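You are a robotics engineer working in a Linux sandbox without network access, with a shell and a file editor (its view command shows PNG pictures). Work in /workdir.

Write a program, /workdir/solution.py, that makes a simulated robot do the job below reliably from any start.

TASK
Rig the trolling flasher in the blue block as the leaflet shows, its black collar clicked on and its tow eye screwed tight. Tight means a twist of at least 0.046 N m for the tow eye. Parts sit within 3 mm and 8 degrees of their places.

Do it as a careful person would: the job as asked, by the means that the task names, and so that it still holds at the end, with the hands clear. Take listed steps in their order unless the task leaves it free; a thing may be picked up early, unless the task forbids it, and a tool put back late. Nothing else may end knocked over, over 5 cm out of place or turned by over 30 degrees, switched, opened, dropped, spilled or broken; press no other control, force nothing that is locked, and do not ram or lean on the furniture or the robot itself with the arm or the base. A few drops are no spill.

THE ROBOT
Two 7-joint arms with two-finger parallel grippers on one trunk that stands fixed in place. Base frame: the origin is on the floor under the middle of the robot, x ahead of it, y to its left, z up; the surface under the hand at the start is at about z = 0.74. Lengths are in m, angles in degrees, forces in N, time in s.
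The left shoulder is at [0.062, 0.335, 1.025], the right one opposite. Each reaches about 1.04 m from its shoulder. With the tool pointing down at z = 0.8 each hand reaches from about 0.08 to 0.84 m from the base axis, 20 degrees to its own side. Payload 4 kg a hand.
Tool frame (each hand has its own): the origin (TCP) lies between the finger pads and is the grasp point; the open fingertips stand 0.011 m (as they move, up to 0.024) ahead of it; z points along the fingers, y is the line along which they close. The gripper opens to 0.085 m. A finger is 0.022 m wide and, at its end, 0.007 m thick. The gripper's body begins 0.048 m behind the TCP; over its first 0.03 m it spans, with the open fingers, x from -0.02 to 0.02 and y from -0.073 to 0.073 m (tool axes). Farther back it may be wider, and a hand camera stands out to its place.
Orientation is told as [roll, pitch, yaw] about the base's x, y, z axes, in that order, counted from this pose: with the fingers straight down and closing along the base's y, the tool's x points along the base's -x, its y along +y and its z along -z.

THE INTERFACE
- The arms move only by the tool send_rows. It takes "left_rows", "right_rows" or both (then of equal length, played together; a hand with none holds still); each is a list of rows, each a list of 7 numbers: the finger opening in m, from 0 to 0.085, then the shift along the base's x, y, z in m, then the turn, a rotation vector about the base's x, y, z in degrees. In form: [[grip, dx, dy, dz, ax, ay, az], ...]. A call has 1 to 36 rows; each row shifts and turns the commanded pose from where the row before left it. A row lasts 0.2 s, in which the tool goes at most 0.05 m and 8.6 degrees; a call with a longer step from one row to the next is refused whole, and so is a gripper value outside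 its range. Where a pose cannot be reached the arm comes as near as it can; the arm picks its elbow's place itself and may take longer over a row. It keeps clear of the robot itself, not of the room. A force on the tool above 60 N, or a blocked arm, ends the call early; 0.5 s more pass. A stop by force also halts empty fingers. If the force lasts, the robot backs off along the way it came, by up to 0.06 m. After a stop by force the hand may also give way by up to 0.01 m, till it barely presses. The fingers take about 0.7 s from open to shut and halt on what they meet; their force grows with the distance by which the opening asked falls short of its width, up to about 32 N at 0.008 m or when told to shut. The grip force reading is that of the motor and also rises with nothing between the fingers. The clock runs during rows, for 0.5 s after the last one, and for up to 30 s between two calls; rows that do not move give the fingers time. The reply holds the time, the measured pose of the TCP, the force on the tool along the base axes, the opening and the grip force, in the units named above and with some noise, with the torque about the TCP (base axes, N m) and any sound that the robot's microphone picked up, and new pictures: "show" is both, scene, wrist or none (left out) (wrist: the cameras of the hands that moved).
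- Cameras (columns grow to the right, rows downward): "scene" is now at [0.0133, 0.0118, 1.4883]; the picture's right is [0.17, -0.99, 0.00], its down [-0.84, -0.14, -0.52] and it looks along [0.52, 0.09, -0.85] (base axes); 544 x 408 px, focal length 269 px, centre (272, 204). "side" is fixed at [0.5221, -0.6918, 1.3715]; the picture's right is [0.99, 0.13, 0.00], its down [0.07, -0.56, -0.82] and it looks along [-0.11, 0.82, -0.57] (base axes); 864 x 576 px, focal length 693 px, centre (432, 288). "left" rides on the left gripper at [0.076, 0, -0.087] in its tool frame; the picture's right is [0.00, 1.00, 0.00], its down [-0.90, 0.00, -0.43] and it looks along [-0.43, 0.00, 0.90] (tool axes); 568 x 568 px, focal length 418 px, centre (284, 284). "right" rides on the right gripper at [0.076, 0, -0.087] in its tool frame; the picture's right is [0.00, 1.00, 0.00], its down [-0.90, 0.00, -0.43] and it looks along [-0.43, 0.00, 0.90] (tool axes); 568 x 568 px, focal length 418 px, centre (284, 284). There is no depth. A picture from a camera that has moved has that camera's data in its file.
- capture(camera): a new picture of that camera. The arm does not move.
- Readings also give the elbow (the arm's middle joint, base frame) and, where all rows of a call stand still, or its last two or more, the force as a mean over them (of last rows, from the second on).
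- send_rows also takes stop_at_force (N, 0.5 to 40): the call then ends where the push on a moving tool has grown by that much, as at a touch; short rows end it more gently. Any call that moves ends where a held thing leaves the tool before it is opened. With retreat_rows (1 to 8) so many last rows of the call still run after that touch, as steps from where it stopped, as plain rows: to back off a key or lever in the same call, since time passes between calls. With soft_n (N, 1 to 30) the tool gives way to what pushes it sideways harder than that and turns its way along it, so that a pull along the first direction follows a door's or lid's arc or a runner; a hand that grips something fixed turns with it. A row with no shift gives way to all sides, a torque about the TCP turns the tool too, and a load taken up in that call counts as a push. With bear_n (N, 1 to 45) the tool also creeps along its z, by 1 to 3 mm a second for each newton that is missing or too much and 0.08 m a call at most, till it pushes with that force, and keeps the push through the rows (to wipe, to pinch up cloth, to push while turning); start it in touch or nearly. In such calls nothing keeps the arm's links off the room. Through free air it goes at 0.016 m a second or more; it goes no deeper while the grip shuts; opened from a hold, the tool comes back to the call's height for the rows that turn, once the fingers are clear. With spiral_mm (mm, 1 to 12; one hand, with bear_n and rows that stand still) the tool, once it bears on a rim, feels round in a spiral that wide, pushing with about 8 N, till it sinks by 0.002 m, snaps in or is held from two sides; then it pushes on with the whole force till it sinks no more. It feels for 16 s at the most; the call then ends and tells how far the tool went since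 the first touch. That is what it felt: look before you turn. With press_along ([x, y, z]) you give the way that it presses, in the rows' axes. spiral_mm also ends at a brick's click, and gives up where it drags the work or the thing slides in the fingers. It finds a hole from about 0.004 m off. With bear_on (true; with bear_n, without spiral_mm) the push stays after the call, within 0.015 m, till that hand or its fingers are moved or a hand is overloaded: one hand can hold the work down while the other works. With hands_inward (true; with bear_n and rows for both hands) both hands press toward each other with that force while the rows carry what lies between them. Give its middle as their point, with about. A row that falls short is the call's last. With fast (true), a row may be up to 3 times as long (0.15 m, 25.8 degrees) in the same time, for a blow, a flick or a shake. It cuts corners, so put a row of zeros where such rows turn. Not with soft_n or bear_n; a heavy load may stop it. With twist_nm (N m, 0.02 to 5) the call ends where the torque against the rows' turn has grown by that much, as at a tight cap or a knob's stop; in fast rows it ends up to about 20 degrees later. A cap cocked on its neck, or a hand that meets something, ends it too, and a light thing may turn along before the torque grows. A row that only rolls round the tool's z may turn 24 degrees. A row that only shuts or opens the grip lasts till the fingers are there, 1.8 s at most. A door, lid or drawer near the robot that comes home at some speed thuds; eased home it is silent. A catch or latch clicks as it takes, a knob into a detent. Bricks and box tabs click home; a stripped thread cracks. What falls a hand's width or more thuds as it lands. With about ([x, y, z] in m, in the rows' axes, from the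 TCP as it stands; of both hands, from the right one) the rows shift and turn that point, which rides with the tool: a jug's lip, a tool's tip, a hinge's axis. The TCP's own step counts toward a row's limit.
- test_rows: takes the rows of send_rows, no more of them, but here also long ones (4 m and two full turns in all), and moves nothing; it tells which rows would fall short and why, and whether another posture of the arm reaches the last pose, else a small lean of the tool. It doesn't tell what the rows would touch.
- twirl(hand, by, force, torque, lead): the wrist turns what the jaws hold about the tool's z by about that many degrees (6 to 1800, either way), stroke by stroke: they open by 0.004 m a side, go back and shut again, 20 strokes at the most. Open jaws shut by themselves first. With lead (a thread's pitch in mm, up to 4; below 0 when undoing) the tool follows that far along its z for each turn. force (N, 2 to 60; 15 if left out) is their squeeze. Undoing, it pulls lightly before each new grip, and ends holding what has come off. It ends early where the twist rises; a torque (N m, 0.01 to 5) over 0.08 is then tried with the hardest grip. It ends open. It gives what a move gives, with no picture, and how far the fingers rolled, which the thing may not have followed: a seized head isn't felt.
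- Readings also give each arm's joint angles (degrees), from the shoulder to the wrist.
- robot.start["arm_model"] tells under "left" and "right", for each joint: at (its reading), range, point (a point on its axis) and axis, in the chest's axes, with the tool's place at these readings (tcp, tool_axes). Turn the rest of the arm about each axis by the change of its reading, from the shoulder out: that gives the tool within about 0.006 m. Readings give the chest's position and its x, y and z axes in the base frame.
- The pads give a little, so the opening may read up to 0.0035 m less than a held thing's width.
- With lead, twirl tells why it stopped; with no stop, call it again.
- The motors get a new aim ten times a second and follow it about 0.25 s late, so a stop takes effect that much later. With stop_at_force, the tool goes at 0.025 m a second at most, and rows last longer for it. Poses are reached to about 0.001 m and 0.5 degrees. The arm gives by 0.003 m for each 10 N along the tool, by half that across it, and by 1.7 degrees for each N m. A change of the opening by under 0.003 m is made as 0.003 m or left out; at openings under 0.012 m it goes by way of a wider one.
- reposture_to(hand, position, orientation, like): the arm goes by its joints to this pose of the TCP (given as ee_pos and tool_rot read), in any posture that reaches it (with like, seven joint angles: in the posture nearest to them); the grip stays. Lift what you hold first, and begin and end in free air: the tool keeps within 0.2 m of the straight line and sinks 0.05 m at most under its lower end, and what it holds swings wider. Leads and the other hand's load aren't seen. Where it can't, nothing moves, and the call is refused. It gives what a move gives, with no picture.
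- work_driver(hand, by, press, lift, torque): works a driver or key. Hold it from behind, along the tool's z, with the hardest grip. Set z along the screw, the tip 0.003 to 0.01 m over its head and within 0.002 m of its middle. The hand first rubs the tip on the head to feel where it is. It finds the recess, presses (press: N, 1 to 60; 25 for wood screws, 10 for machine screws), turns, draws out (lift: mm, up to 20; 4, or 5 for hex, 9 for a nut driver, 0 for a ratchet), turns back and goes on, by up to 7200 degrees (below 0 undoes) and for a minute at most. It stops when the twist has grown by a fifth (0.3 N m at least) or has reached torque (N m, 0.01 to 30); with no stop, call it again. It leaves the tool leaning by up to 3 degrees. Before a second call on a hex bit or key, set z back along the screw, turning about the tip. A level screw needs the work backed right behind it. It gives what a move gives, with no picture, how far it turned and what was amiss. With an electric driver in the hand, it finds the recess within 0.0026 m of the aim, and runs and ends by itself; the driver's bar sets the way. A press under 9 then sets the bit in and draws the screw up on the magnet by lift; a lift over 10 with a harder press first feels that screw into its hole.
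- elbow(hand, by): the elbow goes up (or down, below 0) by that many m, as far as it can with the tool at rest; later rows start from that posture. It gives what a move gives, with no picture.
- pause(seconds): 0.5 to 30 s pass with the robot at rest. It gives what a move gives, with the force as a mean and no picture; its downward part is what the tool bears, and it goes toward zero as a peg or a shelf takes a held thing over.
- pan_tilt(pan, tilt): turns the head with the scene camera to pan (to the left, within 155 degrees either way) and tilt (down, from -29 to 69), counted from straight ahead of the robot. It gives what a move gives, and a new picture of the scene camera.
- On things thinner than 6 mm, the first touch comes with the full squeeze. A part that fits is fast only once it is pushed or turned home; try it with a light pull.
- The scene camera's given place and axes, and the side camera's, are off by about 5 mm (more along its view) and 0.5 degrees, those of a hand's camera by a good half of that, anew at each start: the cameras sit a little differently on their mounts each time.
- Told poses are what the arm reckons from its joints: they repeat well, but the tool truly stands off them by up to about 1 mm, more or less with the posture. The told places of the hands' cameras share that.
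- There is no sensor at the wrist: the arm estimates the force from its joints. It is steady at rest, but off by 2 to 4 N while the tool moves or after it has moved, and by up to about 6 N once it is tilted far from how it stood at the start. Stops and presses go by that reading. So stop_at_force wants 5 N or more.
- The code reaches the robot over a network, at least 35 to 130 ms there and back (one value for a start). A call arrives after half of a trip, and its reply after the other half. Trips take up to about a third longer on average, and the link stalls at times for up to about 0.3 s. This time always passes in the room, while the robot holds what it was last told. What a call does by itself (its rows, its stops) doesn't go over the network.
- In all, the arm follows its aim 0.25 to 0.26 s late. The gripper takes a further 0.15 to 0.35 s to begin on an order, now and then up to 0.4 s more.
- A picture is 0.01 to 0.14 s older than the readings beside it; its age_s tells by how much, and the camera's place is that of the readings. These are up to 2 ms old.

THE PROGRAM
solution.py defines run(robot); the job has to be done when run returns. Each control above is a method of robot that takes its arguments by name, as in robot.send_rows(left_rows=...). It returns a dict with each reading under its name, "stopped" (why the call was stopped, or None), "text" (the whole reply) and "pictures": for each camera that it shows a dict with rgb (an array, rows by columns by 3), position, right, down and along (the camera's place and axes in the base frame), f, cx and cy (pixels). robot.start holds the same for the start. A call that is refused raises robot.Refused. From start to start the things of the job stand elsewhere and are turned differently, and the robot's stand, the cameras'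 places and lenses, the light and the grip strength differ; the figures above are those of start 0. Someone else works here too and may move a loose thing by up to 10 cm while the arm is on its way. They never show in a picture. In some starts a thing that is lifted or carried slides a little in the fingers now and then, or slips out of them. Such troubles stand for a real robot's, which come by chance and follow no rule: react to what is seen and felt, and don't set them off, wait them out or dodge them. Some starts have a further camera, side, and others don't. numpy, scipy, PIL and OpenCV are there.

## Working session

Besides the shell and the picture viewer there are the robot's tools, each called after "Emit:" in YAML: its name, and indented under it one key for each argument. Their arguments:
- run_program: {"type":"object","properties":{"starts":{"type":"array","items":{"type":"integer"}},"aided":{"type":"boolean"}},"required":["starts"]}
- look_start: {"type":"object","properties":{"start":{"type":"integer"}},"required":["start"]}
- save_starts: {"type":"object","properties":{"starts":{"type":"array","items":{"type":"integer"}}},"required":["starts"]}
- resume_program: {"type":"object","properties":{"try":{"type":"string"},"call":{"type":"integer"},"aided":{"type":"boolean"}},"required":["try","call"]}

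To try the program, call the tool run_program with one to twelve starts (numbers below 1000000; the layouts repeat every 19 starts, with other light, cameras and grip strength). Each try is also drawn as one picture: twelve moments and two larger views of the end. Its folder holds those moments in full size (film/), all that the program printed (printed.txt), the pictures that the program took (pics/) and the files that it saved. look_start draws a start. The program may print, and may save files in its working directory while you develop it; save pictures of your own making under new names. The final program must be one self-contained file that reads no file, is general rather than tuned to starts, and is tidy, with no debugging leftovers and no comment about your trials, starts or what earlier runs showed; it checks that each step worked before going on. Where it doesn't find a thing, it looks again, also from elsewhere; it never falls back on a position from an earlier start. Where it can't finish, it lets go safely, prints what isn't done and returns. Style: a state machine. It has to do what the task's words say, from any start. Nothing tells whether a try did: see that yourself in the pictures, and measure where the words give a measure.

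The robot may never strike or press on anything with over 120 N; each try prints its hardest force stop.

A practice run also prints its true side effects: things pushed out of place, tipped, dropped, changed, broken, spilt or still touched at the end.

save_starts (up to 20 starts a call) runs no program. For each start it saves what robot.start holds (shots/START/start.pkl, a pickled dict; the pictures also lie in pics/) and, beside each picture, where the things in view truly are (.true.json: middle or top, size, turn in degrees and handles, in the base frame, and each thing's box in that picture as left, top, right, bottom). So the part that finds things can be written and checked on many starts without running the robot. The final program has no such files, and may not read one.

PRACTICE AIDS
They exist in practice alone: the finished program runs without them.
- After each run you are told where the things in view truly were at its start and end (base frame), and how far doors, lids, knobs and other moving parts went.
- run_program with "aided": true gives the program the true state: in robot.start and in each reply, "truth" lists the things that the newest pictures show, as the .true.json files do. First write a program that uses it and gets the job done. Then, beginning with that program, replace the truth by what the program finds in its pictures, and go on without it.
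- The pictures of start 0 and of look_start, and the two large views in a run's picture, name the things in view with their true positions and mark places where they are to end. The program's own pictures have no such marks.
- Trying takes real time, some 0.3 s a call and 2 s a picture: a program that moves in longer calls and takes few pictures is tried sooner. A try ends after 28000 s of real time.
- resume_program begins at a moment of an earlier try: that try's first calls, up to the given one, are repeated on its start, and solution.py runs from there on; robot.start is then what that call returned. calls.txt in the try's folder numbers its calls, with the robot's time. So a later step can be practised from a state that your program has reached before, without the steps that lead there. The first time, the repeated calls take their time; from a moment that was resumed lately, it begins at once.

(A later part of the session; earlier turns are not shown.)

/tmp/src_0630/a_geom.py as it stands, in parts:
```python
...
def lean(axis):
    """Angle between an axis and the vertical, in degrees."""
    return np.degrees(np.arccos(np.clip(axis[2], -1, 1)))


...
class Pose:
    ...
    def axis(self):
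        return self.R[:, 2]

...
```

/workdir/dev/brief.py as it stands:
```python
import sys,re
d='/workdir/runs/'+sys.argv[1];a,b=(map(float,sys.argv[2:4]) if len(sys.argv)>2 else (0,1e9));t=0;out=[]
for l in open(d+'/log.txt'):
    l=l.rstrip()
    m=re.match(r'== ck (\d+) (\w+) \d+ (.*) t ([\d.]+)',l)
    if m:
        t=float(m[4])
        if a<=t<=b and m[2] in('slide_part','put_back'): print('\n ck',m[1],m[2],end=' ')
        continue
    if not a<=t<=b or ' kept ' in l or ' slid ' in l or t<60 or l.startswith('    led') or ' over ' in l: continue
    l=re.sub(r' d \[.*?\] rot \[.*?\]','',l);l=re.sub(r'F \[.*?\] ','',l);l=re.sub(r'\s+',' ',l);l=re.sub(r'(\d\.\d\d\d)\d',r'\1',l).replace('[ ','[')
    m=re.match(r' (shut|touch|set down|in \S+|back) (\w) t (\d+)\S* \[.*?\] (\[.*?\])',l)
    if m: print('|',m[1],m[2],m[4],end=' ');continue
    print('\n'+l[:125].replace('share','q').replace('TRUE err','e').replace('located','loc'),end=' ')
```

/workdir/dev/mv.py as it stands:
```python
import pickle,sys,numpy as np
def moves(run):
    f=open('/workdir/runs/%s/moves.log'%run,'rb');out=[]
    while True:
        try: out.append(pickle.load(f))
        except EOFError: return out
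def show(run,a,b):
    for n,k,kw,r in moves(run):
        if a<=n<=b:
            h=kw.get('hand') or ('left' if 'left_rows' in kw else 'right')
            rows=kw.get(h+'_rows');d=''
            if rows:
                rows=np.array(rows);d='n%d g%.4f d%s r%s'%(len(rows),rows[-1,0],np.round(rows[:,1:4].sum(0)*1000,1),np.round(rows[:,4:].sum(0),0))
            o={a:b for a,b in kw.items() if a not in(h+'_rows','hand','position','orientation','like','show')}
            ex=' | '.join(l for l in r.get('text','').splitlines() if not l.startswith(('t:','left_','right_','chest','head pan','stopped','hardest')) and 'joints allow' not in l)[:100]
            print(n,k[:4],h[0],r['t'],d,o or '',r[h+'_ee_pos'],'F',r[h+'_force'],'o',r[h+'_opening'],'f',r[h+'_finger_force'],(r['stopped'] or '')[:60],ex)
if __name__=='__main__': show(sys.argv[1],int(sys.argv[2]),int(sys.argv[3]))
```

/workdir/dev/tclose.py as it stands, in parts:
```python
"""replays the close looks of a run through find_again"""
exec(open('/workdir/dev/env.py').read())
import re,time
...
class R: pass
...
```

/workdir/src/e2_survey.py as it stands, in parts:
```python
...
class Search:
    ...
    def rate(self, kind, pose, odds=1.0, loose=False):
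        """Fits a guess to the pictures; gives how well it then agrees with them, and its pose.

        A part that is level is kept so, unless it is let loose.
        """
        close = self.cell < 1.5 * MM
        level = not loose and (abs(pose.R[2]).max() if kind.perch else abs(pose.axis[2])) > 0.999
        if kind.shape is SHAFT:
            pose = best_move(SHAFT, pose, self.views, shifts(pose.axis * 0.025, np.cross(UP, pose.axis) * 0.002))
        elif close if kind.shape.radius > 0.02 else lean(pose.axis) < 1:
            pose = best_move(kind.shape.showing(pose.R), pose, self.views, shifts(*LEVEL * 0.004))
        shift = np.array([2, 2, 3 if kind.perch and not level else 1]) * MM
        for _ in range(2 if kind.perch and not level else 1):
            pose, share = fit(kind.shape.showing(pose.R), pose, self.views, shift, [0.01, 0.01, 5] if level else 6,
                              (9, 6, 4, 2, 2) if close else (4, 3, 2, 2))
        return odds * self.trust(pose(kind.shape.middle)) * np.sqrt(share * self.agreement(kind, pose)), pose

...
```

```bash
cd /workdir; sed -n 20,62p runs/025_start95/log.txt | grep -v survey| cut -c1-220; python3 dev/mv.py 025_start95 30 82 | cut -c1-200
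```

```text
BOARD [0.001  0.0055 0.    ] 0.0
BOARD [0.001  0.0055 0.    ] 0.0
== ck 20 next_part 0 None t 74.1
== ck 20 approach 0 shaft t 74.1
#021 located shaft [0.4495 0.1397 0.772 ] lean 89.6 yaw -19.2 d [ 0.6  1.2 -0. ] rot [-0.4 -1.2  0.1] share 0.722 TRUE err [-0.4  0.2  0.5] tilt 90 yaw 0.0
== ck 23 approach 0 shaft t 83.2
== ck 23 take 0 shaft t 83.2
    shut l t 96.6 [0.4496 0.1339 0.7872] [-90 -32] F [0.9, 2.7, 1.3] o 0.0038 [ 0.1  0.1 -0.2]  
== ck 31 stand_shaft 0 shaft t 98.4
#022 block block [0.5248 0.0599 0.7591] lean 0.0 yaw 90.0 d [0.3 0.6 0. ] rot [-0. -0. -0.] share 0.986 
    in -0.6 l t 120.9 [0.5254 0.0748 0.8336] [-92  58] F [2.1, -2.1, 0.2] o 0.0038  stopped in row 6 (left hand): the force  
    in -2.3 l t 127.2 [0.5253 0.077  0.8354] [-91  58] F [3.2, -2.2, 0.6] o 0.0038  stopped in row 6 (left hand): the force  
    in 0.1 l t 133.5 [0.5254 0.074  0.8329] [-91  58] F [2.1, -2.8, -0.7] o 0.0038  stopped in row 7 (left hand): the force  
    in 0.4 l t 140.2 [0.5244 0.0748 0.8325] [-91  59] F [2.5, -2.2, -0.1] o 0.0038  stopped in row 8 (left hand): the force  
    in 0.1 l t 146.7 [0.5257 0.0742 0.833 ] [-92  58] F [-0.2, -1.8, -0.1] o 0.0038  stopped in row 7 (left hand): the force  
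    in -3.1 l t 152.9 [0.5253 0.0778 0.8361] [-91  58] F [2.4, -2.6, 0.5] o 0.0038  stopped in row 6 (left hand): the force  
    in -2.6 l t 157.2 [0.5253 0.072  0.8356] [-91  58] F [3.1, -2.6, 0.3] o 0.0038  stopped in row 5 (left hand): the force  
    in -3.2 l t 163.1 [0.5228 0.0753 0.8362] [-91  58] F [1.6, -2.5, 0.1] o 0.0038  stopped in row 5 (left hand): the force  
    in -3.3 l t 167.2 [0.528  0.0751 0.8363] [-91  58] F [2.8, -1.6, -0.2] o 0.0038  stopped in row 5 (left hand): the force  
!! Step 1: the shaft does not go into the block.
== ck 75 recover 0 shaft t 168.0
== ck 77 stand_shaft 0 shaft t 170.1
#023 block block [0.5247 0.06   0.759 ] lean 0.0 yaw 90.0 d [-0.1  0.  -0.1] rot [ 0. -0. -0.] share 0.949 
    in 16.7 l t 180.7 [0.525  0.0742 0.8163] [-91  58] F [2.5, -4.3, 0.7] o 0.0038  stopped in row 18 (left hand): the force 
    home 16.9 l t 182.0 [0.5253 0.0737 0.8159] [-91  59] F [0.7, -3.7, 15.2] o 0.0038   
== ck 85 draw_back 0 shaft t 184.5
#024 rigged shaft [0.5247 0.06   0.8085] lean 0.0 yaw 90.0  share 0.302 TRUE err [-0.3 -0.   1. ] tilt 0 yaw -90.0
== ck 87 next_part 1 shaft t 187.2
== ck 87 approach 1 keel weight t 187.2
#025 located keel weight [0.462  0.2972 0.7661] lean 0.0 yaw 0.3 d [ 0.6 -0.5 -0.5] rot [ 0.  -0.   0.4] share 0.813 TRUE err [-0.  -0.8  0.1] tilt 0 yaw -41.0
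== ck 93 approach 1 keel weight t 211.8
== ck 93 take 1 keel weight t 211.8
    shut l t 221.3 [0.4568 0.2871 0.7834] [60 52] F [1.7, 4.3, 1.9] o 0.0171 [ 0.4 -0.2  0.8]  
#026 slid keel weight [-0.0056 -0.      0.019 ] lean 129.7 yaw 69.8 d [ 1.1 -0.  -0.6] rot [-0.   1.8 -0. ] share 0.756 TRUE err [-0.2 -0.8  0.8] tilt 0 yaw -45.0
#027 held keel weight [-0.006  -0.      0.0197] lean 129.0 yaw 70.0 d [ 0.7 -0.   0.1] rot [-0.1  1.1 -0.1] share 0.785 TRUE err [-0.1 -0.6  0.1] tilt 0 yaw -45.0
== ck 98 thread 1 keel weight t 223.1
#028 shaft rod [0.5244 0.0597 0.9855] lean 0.1 yaw 90.0 d [-0.3 -0.3 -0. ] rot [ 0.1 -0.1 -0. ] share 0.957 TRUE err [-0.4 -0.2  1. ] tilt 0 yaw -90.0
#029 slid keel weight [-0.0054  0.      0.0188] lean 129.8 yaw 69.7 d [ 0.6  0.  -0.8] rot [-0.   0.8 -0. ] share 0.816 TRUE err [-1.4 -0.3  1.5] tilt 1 yaw -95.0
#030 held keel weight [-0.0057 -0.      0.0192] lean 129.6 yaw 69.7 d [ 0.3  0.  -0.4] rot [-0.1  0.6 -0.1] share 0.795 TRUE err [-1.2 -0.2  1.1] tilt 1 yaw -95.0
    settled l t 232.1 [0.5135 0.0575 1.0143] [10 51] F [1.9, 3.7, 1.1] o 0.0171 [ 0.1 -0.1  0.1]  
    lowered to 209.0: -0.6 short l t 235.3 [0.5136 0.0578 0.9956] [10 51] F [1.2, 2.6, 1.8] o 0.0171   
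30 send l 96.6 n3 g0.0000 d[0. 0. 0.] r[0. 0. 0.]  [0.4496, 0.1339, 0.7872] F [0.9, 2.7, 1.3] o 0.0038 f 35.8  
31 send l 98.4 n6 g0.0000 d[ 0.  0. 45.] r[0. 0. 0.]  [0.4495, 0.1337, 0.8324] F [1.7, 2.2, -0.1] o 0.0038 f 36.0  
32 send l 99.2 n1 g0.0000 d[ 0.  0. 10.] r[0. 0. 0.]  [0.45, 0.1341, 0.8424] F [1.5, 1.9, -0.6] o 0.0038 f 35.8  
33 repo l 101.1   [0.4505, 0.1347, 0.9008] F [1.2, 1.8, -0.3] o 0.0038 f 35.7  
34 repo l 104.7   [0.3447, 0.0933, 0.8558] F [1.7, -1.2, 0.0] o 0.0038 f 36.2  
35 repo l 108.2   [0.4795, 0.0758, 0.8999] F [2.1, -4.1, -1.0] o 0.0038 f 35.8  
36 repo l 109.3   [0.48, 0.0751, 0.8678] F [2.2, -2.7, -0.2] o 0.0038 f 36.1  
37 send l 110.1 n1 g0.0000 d[  0.   0. -10.] r[0. 0. 0.]  [0.4802, 0.0753, 0.8585] F [2.3, -3.7, -0.7] o 0.0038 f 34.9  
38 send l 111.0 n2 g0.0000 d[0. 0. 0.] r[0. 0. 0.]  [0.4801, 0.0753, 0.8582] F [2.2, -3.7, -1.2] o 0.0038 f 35.6  
39 send l 112.4 n4 g0.0000 d[90.  -2.  -0.2] r[0. 0. 0.]  [0.57, 0.0735, 0.858] F [1.1, -2.8, 0.5] o 0.0038 f 36.3  
40 send l 113.7 n3 g0.0000 d[-44.7   1.6  -9.9] r[-0. -0. -0.]  [0.5256, 0.0753, 0.8481] F [2.0, -2.2, -1.1] o 0.0038 f 35.7  
41 send l 115.5 n6 g0.0000 d[  0.  -0. -11.] r[-0.  0. -0.]  [0.5249, 0.0748, 0.837] F [2.1, -2.4, -0.2] o 0.0038 f 35.9  
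42 send l 117.2 n6 g0.0000 d[0.3 0.2 0. ] r[ 0.  0. -0.]  [0.5254, 0.0755, 0.8371] F [2.5, -2.4, 0.1] o 0.0038 f 35.7  
43 send l 119.0 n6 g0.0000 d[-0.1 -0.3 -0.1] r[ 0. -0.  0.]  [0.5252, 0.075, 0.8372] F [2.8, -3.0, -0.5] o 0.0038 f 35.9  
44 send l 120.9 n18 g0.0000 d[  0.    0.  -26.5] r[0. 0. 0.] {'stop_at_force': 8} [0.5254, 0.0748, 0.8336] F [2.1, -2.1, 0.2] o 0.0038 f 36.1 stopped in row 6 (left hand): the force on the tool change
45 send l 121.9 n2 g0.0000 d[0.  0.  5.4] r[0. 0. 0.]  [0.5256, 0.0747, 0.8391] F [2.0, -2.5, -1.7] o 0.0038 f 35.5  
46 send l 123.7 n6 g0.0000 d[-0.2  1.8 -1.9] r[ 0. -0.  0.]  [0.5248, 0.0763, 0.8365] F [2.6, -2.8, -0.9] o 0.0038 f 36.1  
47 send l 125.4 n6 g0.0000 d[0.3 0.  0.5] r[-0. -0.  0.]  [0.5252, 0.0766, 0.8373] F [3.3, -2.3, -0.5] o 0.0038 f 35.4  
48 send l 127.2 n18 g0.0000 d[  0.    0.  -26.5] r[0. 0. 0.] {'stop_at_force': 8} [0.5253, 0.077, 0.8354] F [3.2, -2.2, 0.6] o 0.0038 f 35.6 stopped in row 6 (left hand): the force on the tool changed
49 send l 128.0 n1 g0.0000 d[0.  0.  3.7] r[0. 0. 0.]  [0.5253, 0.0766, 0.8389] F [2.8, -2.6, -1.0] o 0.0038 f 35.9  
50 send l 129.8 n6 g0.0000 d[-0.1 -3.4 -2.1] r[-0. -0. -0.]  [0.5257, 0.073, 0.8369] F [2.0, -3.5, -1.0] o 0.0038 f 36.3  
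51 send l 131.5 n6 g0.0000 d[-0.4  0.5  0.1] r[ 0. -0. -0.]  [0.5254, 0.0738, 0.8369] F [2.9, -2.4, -0.2] o 0.0038 f 36.3  
52 send l 133.5 n18 g0.0000 d[  0.    0.  -26.5] r[0. 0. 0.] {'stop_at_force': 8} [0.5254, 0.074, 0.8329] F [2.1, -2.8, -0.7] o 0.0038 f 36.1 stopped in row 7 (left hand): the force on the tool change
53 send l 134.5 n2 g0.0000 d[0.  0.  6.1] r[0. 0. 0.]  [0.5253, 0.0739, 0.8391] F [2.6, -2.9, -1.0] o 0.0038 f 35.9  
54 send l 136.3 n6 g0.0000 d[-1.4  1.1 -2. ] r[ 0. -0.  0.]  [0.5233, 0.0745, 0.8375] F [2.4, -0.8, 0.5] o 0.0038 f 36.1  
55 send l 138.1 n6 g0.0000 d[ 0.6  0.5 -0.4] r[ 0. -0.  0.]  [0.524, 0.0753, 0.8369] F [2.8, -2.8, 0.2] o 0.0038 f 35.7  
56 send l 140.2 n18 g0.0000 d[  0.    0.  -26.5] r[0. 0. 0.] {'stop_at_force': 8} [0.5244, 0.0748, 0.8325] F [2.5, -2.2, -0.1] o 0.0038 f 35.9 stopped in row 8 (left hand): the force on the tool chang
57 send l 141.2 n2 g0.0000 d[0.  0.  6.4] r[0. 0. 0.]  [0.5248, 0.076, 0.8392] F [2.4, -2.1, -1.9] o 0.0038 f 35.6  
58 send l 143.0 n6 g0.0000 d[ 2.   0.3 -1.9] r[ 1.  0. -0.]  [0.5265, 0.0758, 0.8372] F [1.9, -2.3, 0.6] o 0.0038 f 35.6  
59 send l 144.7 n6 g0.0000 d[ 0.2 -0.9 -0.1] r[-0. -0. -0.]  [0.5266, 0.0749, 0.8372] F [1.6, -3.0, -0.2] o 0.0038 f 36.2  
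60 send l 146.7 n18 g0.0000 d[  0.    0.  -26.5] r[0. 0. 0.] {'stop_at_force': 8} [0.5257, 0.0742, 0.833] F [-0.2, -1.8, -0.1] o 0.0038 f 35.3 stopped in row 7 (left hand): the force on the tool chang
61 send l 147.7 n2 g0.0000 d[0.  0.  6.1] r[0. 0. 0.]  [0.5267, 0.075, 0.8391] F [2.7, -2.7, -0.5] o 0.0038 f 35.7  
62 send l 149.5 n6 g0.0000 d[-0.5  3.9 -2. ] r[-0. -0.  0.]  [0.5258, 0.0788, 0.8368] F [2.2, -1.5, -1.2] o 0.0038 f 35.6  
63 send l 151.2 n6 g0.0000 d[-0.6 -0.8  0.2] r[-0. -0.  0.]  [0.525, 0.0775, 0.8372] F [2.4, -2.2, -0.2] o 0.0038 f 35.0  
64 send l 152.9 n18 g0.0000 d[  0.    0.  -26.5] r[0. 0. 0.] {'stop_at_force': 8} [0.5253, 0.0778, 0.8361] F [2.4, -2.6, 0.5] o 0.0038 f 36.0 stopped in row 6 (left hand): the force on the tool change
65 send l 153.7 n1 g0.0000 d[0.  0.  2.9] r[0. 0. 0.]  [0.5249, 0.0776, 0.8392] F [1.5, -1.6, -0.7] o 0.0038 f 35.8  
66 send l 155.5 n6 g0.0000 d[-0.1 -5.7 -2. ] r[ 0.  0. -0.]  [0.5251, 0.0721, 0.837] F [2.7, -2.2, 0.2] o 0.0038 f 35.9  
67 send l 157.2 n18 g0.0000 d[  0.    0.  -26.5] r[0. 0. 0.] {'stop_at_force': 8} [0.5253, 0.072, 0.8356] F [3.1, -2.6, 0.3] o 0.0038 f 35.2 stopped in row 5 (left hand): the force on the tool changed
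68 send l 157.9 n1 g0.0000 d[0.  0.  3.4] r[0. 0. 0.]  [0.5253, 0.0721, 0.839] F [2.1, -2.7, -0.4] o 0.0038 f 35.5  
69 send l 159.7 n6 g0.0000 d[-2.5  3.1 -2. ] r[ 0. -0.  0.]  [0.5226, 0.0755, 0.837] F [2.9, -2.2, 0.0] o 0.0038 f 35.6  
70 send l 161.5 n6 g0.0000 d[ 0.1 -0.4  0. ] r[-0. -0.  0.]  [0.5225, 0.0751, 0.8367] F [2.5, -1.9, -1.2] o 0.0038 f 35.6  
71 send l 163.1 n18 g0.0000 d[  0.    0.  -26.5] r[0. 0. 0.] {'stop_at_force': 8} [0.5228, 0.0753, 0.8362] F [1.6, -2.5, 0.1] o 0.0038 f 35.4 stopped in row 5 (left hand): the force on the tool change
72 send l 163.9 n1 g0.0000 d[0.  0.  2.8] r[0. 0. 0.]  [0.5226, 0.075, 0.8392] F [1.4, -3.0, -0.6] o 0.0038 f 35.9  
73 send l 165.7 n6 g0.0000 d[ 4.8 -0.2 -2. ] r[-0. -0. -0.]  [0.5277, 0.0749, 0.8365] F [2.3, -2.1, -0.9] o 0.0038 f 35.4  
74 send l 167.2 n18 g0.0000 d[  0.    0.  -26.5] r[0. 0. 0.] {'stop_at_force': 8} [0.528, 0.0751, 0.8363] F [2.8, -1.6, -0.2] o 0.0038 f 35.6 stopped in row 5 (left hand): the force on the tool change
75 send l 168.0 n1 g0.0000 d[0.  0.  2.7] r[0. 0. 0.]  [0.5279, 0.0748, 0.8387] F [2.2, -1.7, -0.9] o 0.0038 f 36.2  
77 send l 170.1 n2 g0.0000 d[ 0.  0. 30.] r[0. 0. 0.]  [0.5269, 0.0751, 0.8683] F [1.6, -2.4, -1.5] o 0.0038 f 35.3  
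78 send l 171.1 n2 g0.0000 d[-47.8   1.2 -10.8] r[-0. -0. -0.]  [0.4803, 0.0763, 0.858] F [2.1, -1.1, -1.5] o 0.0038 f 35.8  
79 send l 172.1 n2 g0.0000 d[0. 0. 0.] r[0. 0. 0.]  [0.4798, 0.0758, 0.858] F [2.0, -1.4, -1.5] o 0.0038 f 35.8  
80 send l 173.5 n4 g0.0000 d[90.  -2.  -0.2] r[-0.  0. -0.]  [0.57, 0.0744, 0.8575] F [2.2, -2.5, -0.6] o 0.0038 f 35.3  
81 send l 174.7 n3 g0.0000 d[-45.1   1.1  -9.9] r[ 0. -0. -0.]  [0.5249, 0.0751, 0.8481] F [3.0, -2.5, -0.7] o 0.0038 f 35.9  
82 send l 176.5 n6 g0.0000 d[  0.  -0. -11.] r[-0.  0. -0.]  [0.525, 0.0752, 0.8369] F [3.2, -2.8, -0.7] o 0.0038 f 35.5  
```

```bash
cd /workdir; python3 dev/brief.py 025_start97 1250 2000 | cut -c1-200 | head -90
```

```text
#158 loc nose cone [0.322 -0.293 0.749] lean 106.4 yaw -165.6 q 0.748 e [-0.3 0.1 -0.3] tilt 106 yaw 106.0 | shut r [15 0] 
#160 held nose cone [0.008 -0.000 0.014] lean 72.1 yaw -179.1 q 0.744 e [-0.8 -0. -0. ] tilt 106 yaw 106.0 | set down r [21 -14] 
#161 loc nose cone [0.468 -0.179 0.768] lean 128.9 yaw -159.9 q 0.687 e [-2.4 -0.6 -0.4] tilt 121 yaw 111.0 | shut r [27 -16] 
#163 held nose cone [0.000 -0.000 0.017] lean 71.2 yaw -166.9 q 0.926 e [-1.1 -0.4 -0. ] tilt 122 yaw 115.0 | set down r [21 -14] 
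#164 loc nose cone [0.469 -0.178 0.768] lean 129.1 yaw -163.3 q 0.687 e [-1.9 -0.5 -0. ] tilt 121 yaw 109.0 | shut r [25 -16] 
#166 held nose cone [0.000 -0.000 0.016] lean 71.0 yaw -163.9 q 0.934 e [-1.3 -0.1 -0.8] tilt 122 yaw 113.0 | set down r [21 -10] 
#167 loc nose cone [0.469 -0.178 0.767] lean 128.3 yaw -166.5 q 0.701 e [-2.9 -1.4 -0.6] tilt 121 yaw 110.0 | shut r [21 -16] 
#169 held nose cone [0.001 -0.000 0.017] lean 73.2 yaw -163.5 q 0.940 e [-2.2 -0.6 -0.9] tilt 122 yaw 110.0 | set down r [21 -14] 
#170 loc nose cone [0.468 -0.178 0.767] lean 128.8 yaw -165.3 q 0.681 e [-3.4 -0.8 -0.6] tilt 121 yaw 108.0 | shut r [22 -16] 
#172 held nose cone [0.001 0. 0.017] lean 73.2 yaw -164.1 q 0.929 e [-1.6 -0.2 -0.9] tilt 121 yaw 110.0 | set down r [21 -14] 
#173 loc nose cone [0.469 -0.179 0.768] lean 128.0 yaw -164.0 q 0.691 e [-2.3 -1.3 -0.3] tilt 121 yaw 109.0 
!! Step 16: the nose cone does not come to lie as it should. 
#177 loc nose cone [0.471 -0.178 0.768] lean 122.4 yaw -164.9 q 0.667 e [-0.4 -0.2 0.1] tilt 121 yaw 109.0 
#178 loc nose cone [0.471 -0.178 0.768] lean 123.3 yaw -165.9 q 0.719 e [-1. -0.5 0.4] tilt 121 yaw 109.0 | shut r [23 -31] 
#180 held nose cone [-0.003 0.000 0.020] lean 88.8 yaw -102.7 q 0.855 e [-1.3 0.1 0.3] tilt 122 yaw 110.0 | set down r [103 62] 
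#181 loc nose cone [0.369 0.077 0.761] lean 0.0 yaw -0.1 q 0.809 e [-0.7 0.2 -0.7] tilt 0 yaw -168.0 | shut r [90 52] 
#183 held nose cone [-0.008 0.000 0.022 ] lean 128.0 yaw 89.5 q 0.774 e [0.3 0.2 0.2] tilt 1 yaw -163.0 
#184 shaft rod [0.519 -0.04 0.987] lean 1.3 yaw 90.3 q 0.724 e [-1.3 -0.5 2.7] tilt 1 yaw 90.0 
#186 held nose cone [-0.008 0. 0.021] lean 128.8 yaw 89.4 q 0.723 e [0. -0.5 0. ] tilt 1 yaw 178.0 
 settled r t 1593.6 [0.514 -0.050 1.014] [70 51] o 0.018 [-0.1 0.1 -0.2] 
 lowered to 209.0: -0.3 short r t 1596.6 [0.513 -0.050 0.996] [70 51] o 0.018 
#187 entered nose cone [0.518 -0.039 0.976] lean 1.6 yaw -19.8 q 0.000 e [-0.8 0.3 -0.7] tilt 2 yaw 177.0 
 lowered to 205.2: -0.2 short r t 1598.3 [0.514 -0.050 0.992] [70 51] o 0.018 
 lowered to 182.2: 3.0 short r t 1603.7 [0.515 -0.051 0.973] [70 52] o 0.018 
#188 rigged nose cone [0.519 -0.040 0.955 ] lean 1.4 yaw -19.8 q 0.456 e [-0.4 -0.1 2.9] tilt 1 yaw 177.0 
#189 loc green bead [0.405 -0.135 0.763] lean 0.0 yaw -0.0 q 0.827 e [-0.2 -0.2 0.2] tilt 0 yaw 108.0 | shut r [90 52] 
#191 held green bead [-0.008 -0. 0.020] lean 129.6 yaw 90.2 q 0.706 e [-0.4 -0.7 0. ] tilt 0 yaw 109.0 
#192 shaft rod [0.519 -0.040 0.987] lean 1.3 yaw 90.3 q 0.639 e [-1.3 -0.7 2.7] tilt 1 yaw 90.0 
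#194 held green bead [-0.007 -0.000 0.020] lean 128.1 yaw 90.1 q 0.843 e [-0.4 -0.3 0.2] tilt 2 yaw 90.0 
 settled r t 1640.3 [0.514 -0.051 1.015] [71 52] o 0.012 [0.3 -0.1 0.1] 
 lowered to 209.0: -0.3 short r t 1643.5 [0.514 -0.051 0.996] [71 52] o 0.012 
#195 entered green bead [0.518 -0.040 0.977] lean 1.4 yaw -19.5 q 0.000 e [-0.7 -0.3 0.9] tilt 2 yaw 90.0 
 lowered to 197.2: 2.8 short r t 1647.8 [0.514 -0.050 0.988 ] [71 52] o 0.012 
#196 rigged green bead [0.519 -0.040 0.971] lean 1.6 yaw -19.5 q 0.545 e [-0.7 -0.4 2.4] tilt 1 yaw 90.0 
#197 loc tow eye [0.443 -0.275 0.765] lean 93.1 yaw 53.5 q 0.814 | shut r [-36 -16] 
#199 held tow eye [-0.003 -0.000 0.021 ] lean 103.2 yaw -90.1 q 0.756 | set down r [-5 63] 
#200 loc tow eye [0.493 0.098 0.766] lean 0.0 yaw 88.4 q 0.756 | shut r [-2 0] 
#202 held tow eye [0.000 -0.000 0.020] lean 177.3 yaw -89.8 q 0.790 
#203 shaft rod [0.519 -0.039 0.987] lean 1.3 yaw 90.3 q 0.824 e [-1.2 -0.4 2.7] tilt 1 yaw 90.0 
#205 held tow eye [0.000 -0.000 0.020] lean 176.7 yaw -89.4 q 0.804 
 lowered to 211.0: 7.1 short r t 1750.1 [0.518 -0.039 1.009] [32 1] o 0.012 stopped in row 15 (right hand): the forc 
#206 ontip tow eye [0.519 -0.039 0.989] lean 4.4 yaw 121.7 q 0.000 
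 twirl r t 1771.0 [0.518 -0.040 1.008] [-28 1] o 0.019 fingers rolled: 240.0 | strokes: 3 
 twirl r t 1793.4 [0.522 -0.040 1.005] [-88 0] o 0.019 fingers rolled: 240.0 | strokes: 3 
 twirl r t 1814.1 [0.522 -0.040 1.004] [-148 0] o 0.019 fingers rolled: 240.0 | strokes: 2 
 twirl r t 1845.0 [0.525 -0.039 1.004] [-28 0] o 0.019 fingers rolled: 240.0 | strokes: 3 
 twirl r t 1867.0 [0.524 -0.039 1.003] [-88 0] o 0.019 fingers rolled: 240.0 | strokes: 3 
 twirl r t 1888.3 [0.523 -0.039 1.003] [-148 0] o 0.019 fingers rolled: 240.0 | strokes: 2 
 twirl r t 1918.6 [0.524 -0.039 1.004] [-27 0] o 0.019 fingers rolled: 240.0 | strokes: 3 
 twirl r t 1940.0 [0.524 -0.039 1.003] [-88 0] o 0.019 fingers rolled: 240.0 | strokes: 3 
 [STOP 776] the twist at the wrist rose to the torque asked for [0.06, 0.335, 1.446] [0.276, -0.224, 1.37] 
 twirl r t 1977.2 [0.523 -0.039 1.004] [33 0] o 0.019 the twist at the wrist rose to the torqu fingers rolled: 231.0 | stroke 
 [STOP 778] the twist at the wrist rose to the torque asked for [0.06, 0.335, 1.446] [0.273, -0.223, 1.370] 
 twirl r t 1990.2 [0.524 -0.041 1.004] [25 0] o 0.019 the twist at the wrist rose to the torqu fingers rolled: 2.0 | strokes: 
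#207 rotor disc star [0.524 -0.041 0.823] lean 0.2 yaw -2.1 q 0.572 e [-0.3 -1.6 2.7] tilt 0 yaw -91.0 
#208 rotor leaf carrier [0.524 -0.042 0.870] lean 0.3 yaw -5.1 q 0.462 e [-0.5 -2.7 2.2] tilt 0 yaw 178.0 
```

```bash
cd /workdir; for s in 90 91 93 94 95 97 98 99 200; do echo "=== $s"; awk '/== ck [0-9]+ check_rig/{f=1} f' runs/025_start$s/log.txt | grep -E "rotor|TEST|swung|!!|STOP|REFUS" | sed -E 's/^#[0-9]+ rotor (disc star|leaf carrier).*lean [0-9.]+ yaw (\S+).*share (\S+).* yaw (\S+)$/\2(\4)/; s/ t [0-9.]+ \[[^]]*\]//; s/F \[.*//' | tr '\n' ' ' | tr -s ' '; echo; done
```

```text
=== 90
88.1(-92.0) 0.7(0.0) TEST spin leaf carrier 12 swung -14 l [-103 52] 78.9(-101.0) -13.6(-12.0) swung 13 r [137 52] 90.4(-89.0) 1.2(0.0) !! The flasher is rigged. 
=== 91
-0.8(-90.0) -5.1(176.0) swung 7 r [92 52] 0.7(-88.0) -4.5(179.0) swung 7 r [92 52] 2.8(-88.0) -3.6(179.0) TEST spin leaf carrier -8 swung 10 r [96 52] 2.8(-87.0) 1.7(-176.0) !! The flasher is rigged. 
=== 93
-0.5(-90.0) 0.1(90.0) TEST spin disc star -8 swung 10 r [-35 52] 10.0(-80.0) 9.7(101.0) swung -12 r [-47 52] 0.9(-89.0) 0.0(92.0) !! The flasher is rigged. 
=== 94
-0.2(-90.0) 89.4(-90.0) TEST spin leaf carrier 38 swung -40 l [-131 52] -10.4(-100.0) 50.5(-130.0) swung 13 l [47 52] -0.2(-91.0) 60.6(-120.0) swung 31 l [-88 52] 5.0(-85.0) 86.4(-93.0) swung -7 l [43 52] -2.2(-92.0) 77.1(-101.0) swung 15 l [-88 52] 2.2(-88.0) 87.4(-90.0) !! The flasher is rigged. 
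=== 95
-14.4(-104.0) -94.4(176.0) swung 16 r [47 52] 1.1(-88.0) -79.2(-168.0) swung -13 r [88 52] -3.6(-93.0) -84.7(-176.0) swung -7 r [88 52] -7.3(-97.0) -89.5(180.0) swung 9 l [47 52] 0.7(-90.0) -83.9(-173.0) swung -8 l [-92 52] -0.5(-91.0) -88.2(-178.0) TEST spin leaf carrier 12 swung -14 l [-102 52] -1.5(-92.0) -99.0(170.0) swung 11 l [-88 52] 3.3(-87.0) -93.9(177.0) !! The flasher is rigged. 
=== 97
-2.1(-91.0) -5.1(178.0) swung 7 r [92 52] -1.4(-91.0) -1.3(179.0) TEST spin disc star 38 swung -40 r [94 52] -40.4(-130.0) -32.3(147.0) swung 22 r [117 52] -21.4(-112.0) -17.0(165.0) swung 24 r [137 52] -1.4(-91.0) 3.6(-175.0) !! The flasher is rigged. 
=== 98
87.6(-2.0) 90.9(91.0) TEST spin disc star 38 swung -40 l [-87 52] 52.3(-39.0) 59.7(59.0) swung 21 l [-62 52] 70.7(-20.0) 78.5(78.0) swung 21 l [-43 52] 90.2(0.0) 98.4(97.0) swung -10 l [-92 52] 88.8(-2.0) 93.6(92.0) !! The flasher is rigged. 
=== 99
-1.4(-92.0) -0.7(179.0) TEST spin disc star 12 swung -14 r [120 52] -15.0(-104.0) -10.1(169.0) swung 17 r [137 52] -1.5(-92.0) 0.5(-179.0) !! The flasher is rigged. 
=== 200
9.6(-81.0) 90.4(-88.0) swung -12 l [43 52] -0.0(-90.0) 81.8(-98.0) swung 10 l [-88 52] 1.3(-88.0) 91.2(-90.0) TEST spin leaf carrier -8 swung 10 l [-79 52] 1.7(-87.0) 96.7(-81.0) swung -9 l [-92 52] 1.3(-88.0) 91.2(-90.0) !! The flasher is rigged. 
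```

```bash
cd /workdir; awk '/nose cone slipped/{f=1} f' runs/025_start97/log.txt | grep -vE " kept |slid|== ck .* (approach|next_part|survey|recover)" | cut -c1-230 | head -40; ls runs/025_start97 | grep -E "v1[3-5].*nosecone.*png" | tr '\n' ' '
```

```text
!! Step 16: the nose cone slipped from the fingers.
#145 survey nose cone [ 0.3245 -0.2952  0.7507] lean 94.4 yaw -163.7  share 0.700 
#146 located nose cone [ 0.3259 -0.2897  0.7488] lean 92.8 yaw 91.4 d [ 1.4  5.5 -1.9] rot [  -1.1   -1.4 -105.5] share 0.715 TRUE err [ 0.1 -1.5 -0.4] tilt 104 yaw 106.0
== ck 474 take 15 nose cone t 1121.8
    shut r t 1130.4 [ 0.3175 -0.293   0.7645] [0 0] F [0.0, 1.8, -2.6] o 0.0208 [-0.1  0.4 -0.4]  
!! Step 16: the nose cone is not between the fingers.
#150 located nose cone [ 0.3259 -0.2898  0.7486] lean 92.2 yaw 91.0 d [-0.  -0.1 -0.2] rot [-0.6 -0.  -0.7] share 0.749 TRUE err [ 0.1 -0.7 -0.5] tilt 104 yaw 106.0
== ck 502 take 15 nose cone t 1176.9
    shut r t 1190.0 [ 0.3177 -0.2938  0.765 ] [0 0] F [0.3, 1.4, 2.0] o 0.0208 [ 0.1 -0.2  0.1]  
!! Step 16: the nose cone is not between the fingers.
#154 located nose cone [ 0.3259 -0.2902  0.7488] lean 91.1 yaw 89.1 d [ 0.  -0.4  0.2] rot [-1.1 -0.1  0.7] share 0.710 TRUE err [ 0.1 -1.1 -0.2] tilt 105 yaw 106.0
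== ck 535 take 15 nose cone t 1234.8
    shut r t 1243.3 [ 0.3176 -0.2938  0.7651] [0 0] F [-0.5, 0.0, 1.9] o 0.0208 [-0.   0.2  0.2]  
!! Step 16: the nose cone is not between the fingers.
#158 located nose cone [ 0.3221 -0.2939  0.7498] lean 106.4 yaw -165.6 d [-3.8 -3.6  1. ] rot [ 10.4  14.1 101.5] share 0.748 TRUE err [-0.3  0.1 -0.3] tilt 106 yaw 106.0
== ck 567 take 15 nose cone t 1293.6
    shut r t 1301.9 [ 0.3135 -0.2965  0.7647] [15  0] F [0.1, 1.6, 0.4] o 0.0195 [-0.4 -0.4 -0.1]  
#160 held nose cone [ 0.0084 -0.0002  0.0146] lean 72.1 yaw -179.1 d [-0.6 -0.2 -0.2] rot [ 0.  -1.6 -0.1] share 0.744 TRUE err [-0.8 -0.  -0. ] tilt 106 yaw 106.0
== ck 572 set_down 15 nose cone t 1303.7
    set down r t 1309.3 [ 0.4655 -0.1799  0.7849] [ 21 -14] F [-1.4, 0.5, 0.3] o 0.0195 [-0.   0.4 -0.2]  
#161 located nose cone [ 0.4689 -0.179   0.7681] lean 128.9 yaw -159.9 d [-0.9 -0.9 -0.6] rot [0.  7.8 3.5] share 0.687 TRUE err [-2.4 -0.6 -0.4] tilt 121 yaw 111.0
== ck 580 take 15 nose cone t 1321.4
    shut r t 1337.2 [ 0.4733 -0.1768  0.7856] [ 27 -16] F [-1.5, 2.7, -0.3] o 0.0201 [0.1 0.  0.7]  
#163 held nose cone [ 0.0008 -0.0001  0.0179] lean 71.2 yaw -166.9 d [ 0.8 -0.1 -0.4] rot [ 0.   4.3 -0.1] share 0.926 TRUE err [-1.1 -0.4 -0. ] tilt 122 yaw 115.0
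== ck 586 set_down 15 nose cone t 1339.0
    set down r t 1343.8 [ 0.4728 -0.1774  0.7859] [ 21 -14] F [-0.9, 2.1, -0.3] o 0.0201 [-0.3 -0.1 -0.7]  
#164 located nose cone [ 0.4694 -0.1788  0.7685] lean 129.1 yaw -163.3 d [-0.  -0.2 -0.3] rot [-1.6  6.   3.5] share 0.687 TRUE err [-1.9 -0.5 -0. ] tilt 121 yaw 109.0
== ck 594 take 15 nose cone t 1356.7
    shut r t 1372.9 [ 0.4736 -0.1762  0.785 ] [ 25 -16] F [-2.1, 0.1, 0.6] o 0.0201 [-0.   0.6  0.1]  
#166 held nose cone [ 0.0004 -0.0001  0.0169] lean 71.0 yaw -163.9 d [ 0.6 -0.1 -0.4] rot [ 0.   4.1 -0.1] share 0.934 TRUE err [-1.3 -0.1 -0.8] tilt 122 yaw 113.0
== ck 600 set_down 15 nose cone t 1374.7
    set down r t 1379.4 [ 0.4723 -0.1775  0.7857] [ 21 -10] F [-1.0, 1.3, -1.6] o 0.0201 [0.3 0.2 0.1]  
#167 located nose cone [ 0.4693 -0.1785  0.7678] lean 128.3 yaw -166.5 d [-0.6 -0.1 -0.8] rot [-3.7  8.4  0.4] share 0.701 TRUE err [-2.9 -1.4 -0.6] tilt 121 yaw 110.0
== ck 608 take 15 nose cone t 1392.5
    shut r t 1410.8 [ 0.474  -0.1771  0.7847] [ 21 -16] F [-3.1, 2.3, -0.9] o 0.0201 [ 0.2 -0.4 -0.2]  
#169 held nose cone [ 0.0012 -0.0001  0.0173] lean 73.2 yaw -163.5 d [ 1.3 -0.1 -0.3] rot [ 0.   5.4 -0.1] share 0.940 TRUE err [-2.2 -0.6 -0.9] tilt 122 yaw 110.0
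== ck 615 set_down 15 nose cone t 1412.6
    set down r t 1417.3 [ 0.4724 -0.178   0.7865] [ 21 -14] F [-2.3, 1.6, -0.5] o 0.0201 [-0.1 -0.5  0.6]  
#170 located nose cone [ 0.4688 -0.1789  0.7679] lean 128.8 yaw -165.3 d [-0.8  0.1 -0.7] rot [-3.4  7.4  1. ] share 0.681 TRUE err [-3.4 -0.8 -0.6] tilt 121 yaw 108.0
== ck 623 take 15 nose cone t 1429.6
v140a_located_nosecone.png v140b_located_nosecone.png v142a_held_nosecone.png v145a_survey_nosecone.png v145b_survey_nosecone.png v145c_survey_nosecone.png v145d_survey_nosecone.png v145e_survey_nosecone.png v145f_survey_nosecone.png v145g_survey_nosecone.png v145h_survey_nosecone.png v145i_survey_nosecone.png v146a_located_nosecone.png v146b_located_nosecone.png v150a_located_nosecone.png v150b_located_nosecone.png v154a_located_nosecone.png v154b_located_nosecone.png v158a_located_nosecone.png v158b_located_nosecone.png 
```

```bash
cd /workdir; python3 - <<'E'
import sys;sys.path.insert(0,'/workdir/dev');from sub import sub
sub('e2_survey.py','''        level = not loose and (abs(pose.R[2]).max() if kind.perch else abs(pose.axis[2])) > 0.999
''','''        at_rest = abs(pose.R[2]).max() > 0.999 if kind.perch else min(abs(lean(pose.axis) - each) for each in (0, 180, kind.lying)) < 2.5
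        level = at_rest and not loose
''')
E
git diff 2>/dev/null | head -0; grep -c "" /dev/null; for d in runs/02[0-5]_*; do n=$(grep -E "located (nose cone|star bush)" $d/log.txt 2>/dev/null | grep -vE "lean (0|1|2)\.[0-9] " | wc -l); [ $n -gt 0 ] && echo -n "$d:$n "; done; echo; timeout 500 python3 dev/tclose.py 025 97,90 'cone|bush' | cut -c1-170
```

```text
0
runs/020_start33:1 runs/022_start64:2 runs/023_start69:11 runs/023_start71:3 runs/025_start90:1 runs/025_start97:11 
97 059 star bush lean 0 az 39 yaw -0 q 0.72 TRUE err [-0.1  0.4  0. ] tilt 0 yaw -133.0 | was lean 0.0 yaw -0.1 
97 140 nose cone lean 0 az 94 yaw -0 q 0.84 TRUE err [0.1 0.6 0.1] tilt 0 yaw -90.0 | was lean 0.0 yaw -0.1 
97 146 nose cone lean 93 az -87 yaw 91 q 0.72 TRUE err [ 0.1 -1.5 -0.4] tilt 104 yaw 106.0 | was lean 92.8 yaw 91.4 BAD
97 150 nose cone lean 92 az -87 yaw 91 q 0.75 TRUE err [ 0.1 -0.7 -0.5] tilt 104 yaw 106.0 | was lean 92.2 yaw 91.0 BAD
97 154 nose cone lean 91 az -87 yaw 89 q 0.71 TRUE err [ 0.1 -1.1 -0.2] tilt 105 yaw 106.0 | was lean 91.1 yaw 89.1 BAD
97 158 nose cone lean 91 az -87 yaw 89 q 0.72 TRUE err [ 0.1 -1.4 -0.3] tilt 106 yaw 106.0 | was lean 106.4 yaw -165.6 BAD
97 161 nose cone lean 122 az 23 yaw -158 q 0.75 TRUE err [-1.2  0.2  0.2] tilt 121 yaw 111.0 | was lean 128.9 yaw -159.9 
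97 164 nose cone lean 123 az 22 yaw -166 q 0.72 TRUE err [-1.5  0.2 -0.2] tilt 121 yaw 109.0 | was lean 129.1 yaw -163.3 
97 167 nose cone lean 119 az 19 yaw -172 q 0.67 TRUE err [-2.6 -1.1 -1. ] tilt 121 yaw 110.0 | was lean 128.3 yaw -166.5 BAD
97 170 nose cone lean 121 az 20 yaw -169 q 0.71 TRUE err [-2.3 -0.4 -0.4] tilt 121 yaw 108.0 | was lean 128.8 yaw -165.3 
97 173 nose cone lean 121 az 22 yaw -167 q 0.75 TRUE err [-1.8 -0.5 -0.4] tilt 121 yaw 109.0 | was lean 128.0 yaw -164.0 
97 177 nose cone lean 122 az 19 yaw -165 q 0.67 TRUE err [-0.4 -0.2  0.1] tilt 121 yaw 109.0 | was lean 122.4 yaw -164.9 
97 178 nose cone lean 122 az 22 yaw -162 q 0.73 TRUE err [-1.1 -0.4  0.4] tilt 121 yaw 109.0 | was lean 123.3 yaw -165.9 
97 181 nose cone lean 0 az -109 yaw -0 q 0.81 TRUE err [-0.7  0.2 -0.7] tilt 0 yaw -168.0 | was lean 0.0 yaw -0.1 
90 040 star bush lean 120 az -131 yaw 44 q 0.73 TRUE err [0.5 0.6 0.2] tilt 121 yaw -68.0 | was lean 122.3 yaw 45.2 
90 043 star bush lean 0 az -87 yaw 0 q 0.81 TRUE err [ 0.8 -0.9 -0.9] tilt 0 yaw -113.0 | was lean 0.0 yaw 0.0 
90 044 star bush lean 0 az -18 yaw 0 q 0.78 TRUE err [ 1.1  0.4 -1. ] tilt 0 yaw -113.0 | was lean 0.0 yaw 0.0 
90 125 nose cone lean 0 az 65 yaw 0 q 0.72 TRUE err [-0.3  0.8 -0.1] tilt 0 yaw -90.0 | was lean 0.0 yaw 0.1 
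18 5 1.3 s each
```

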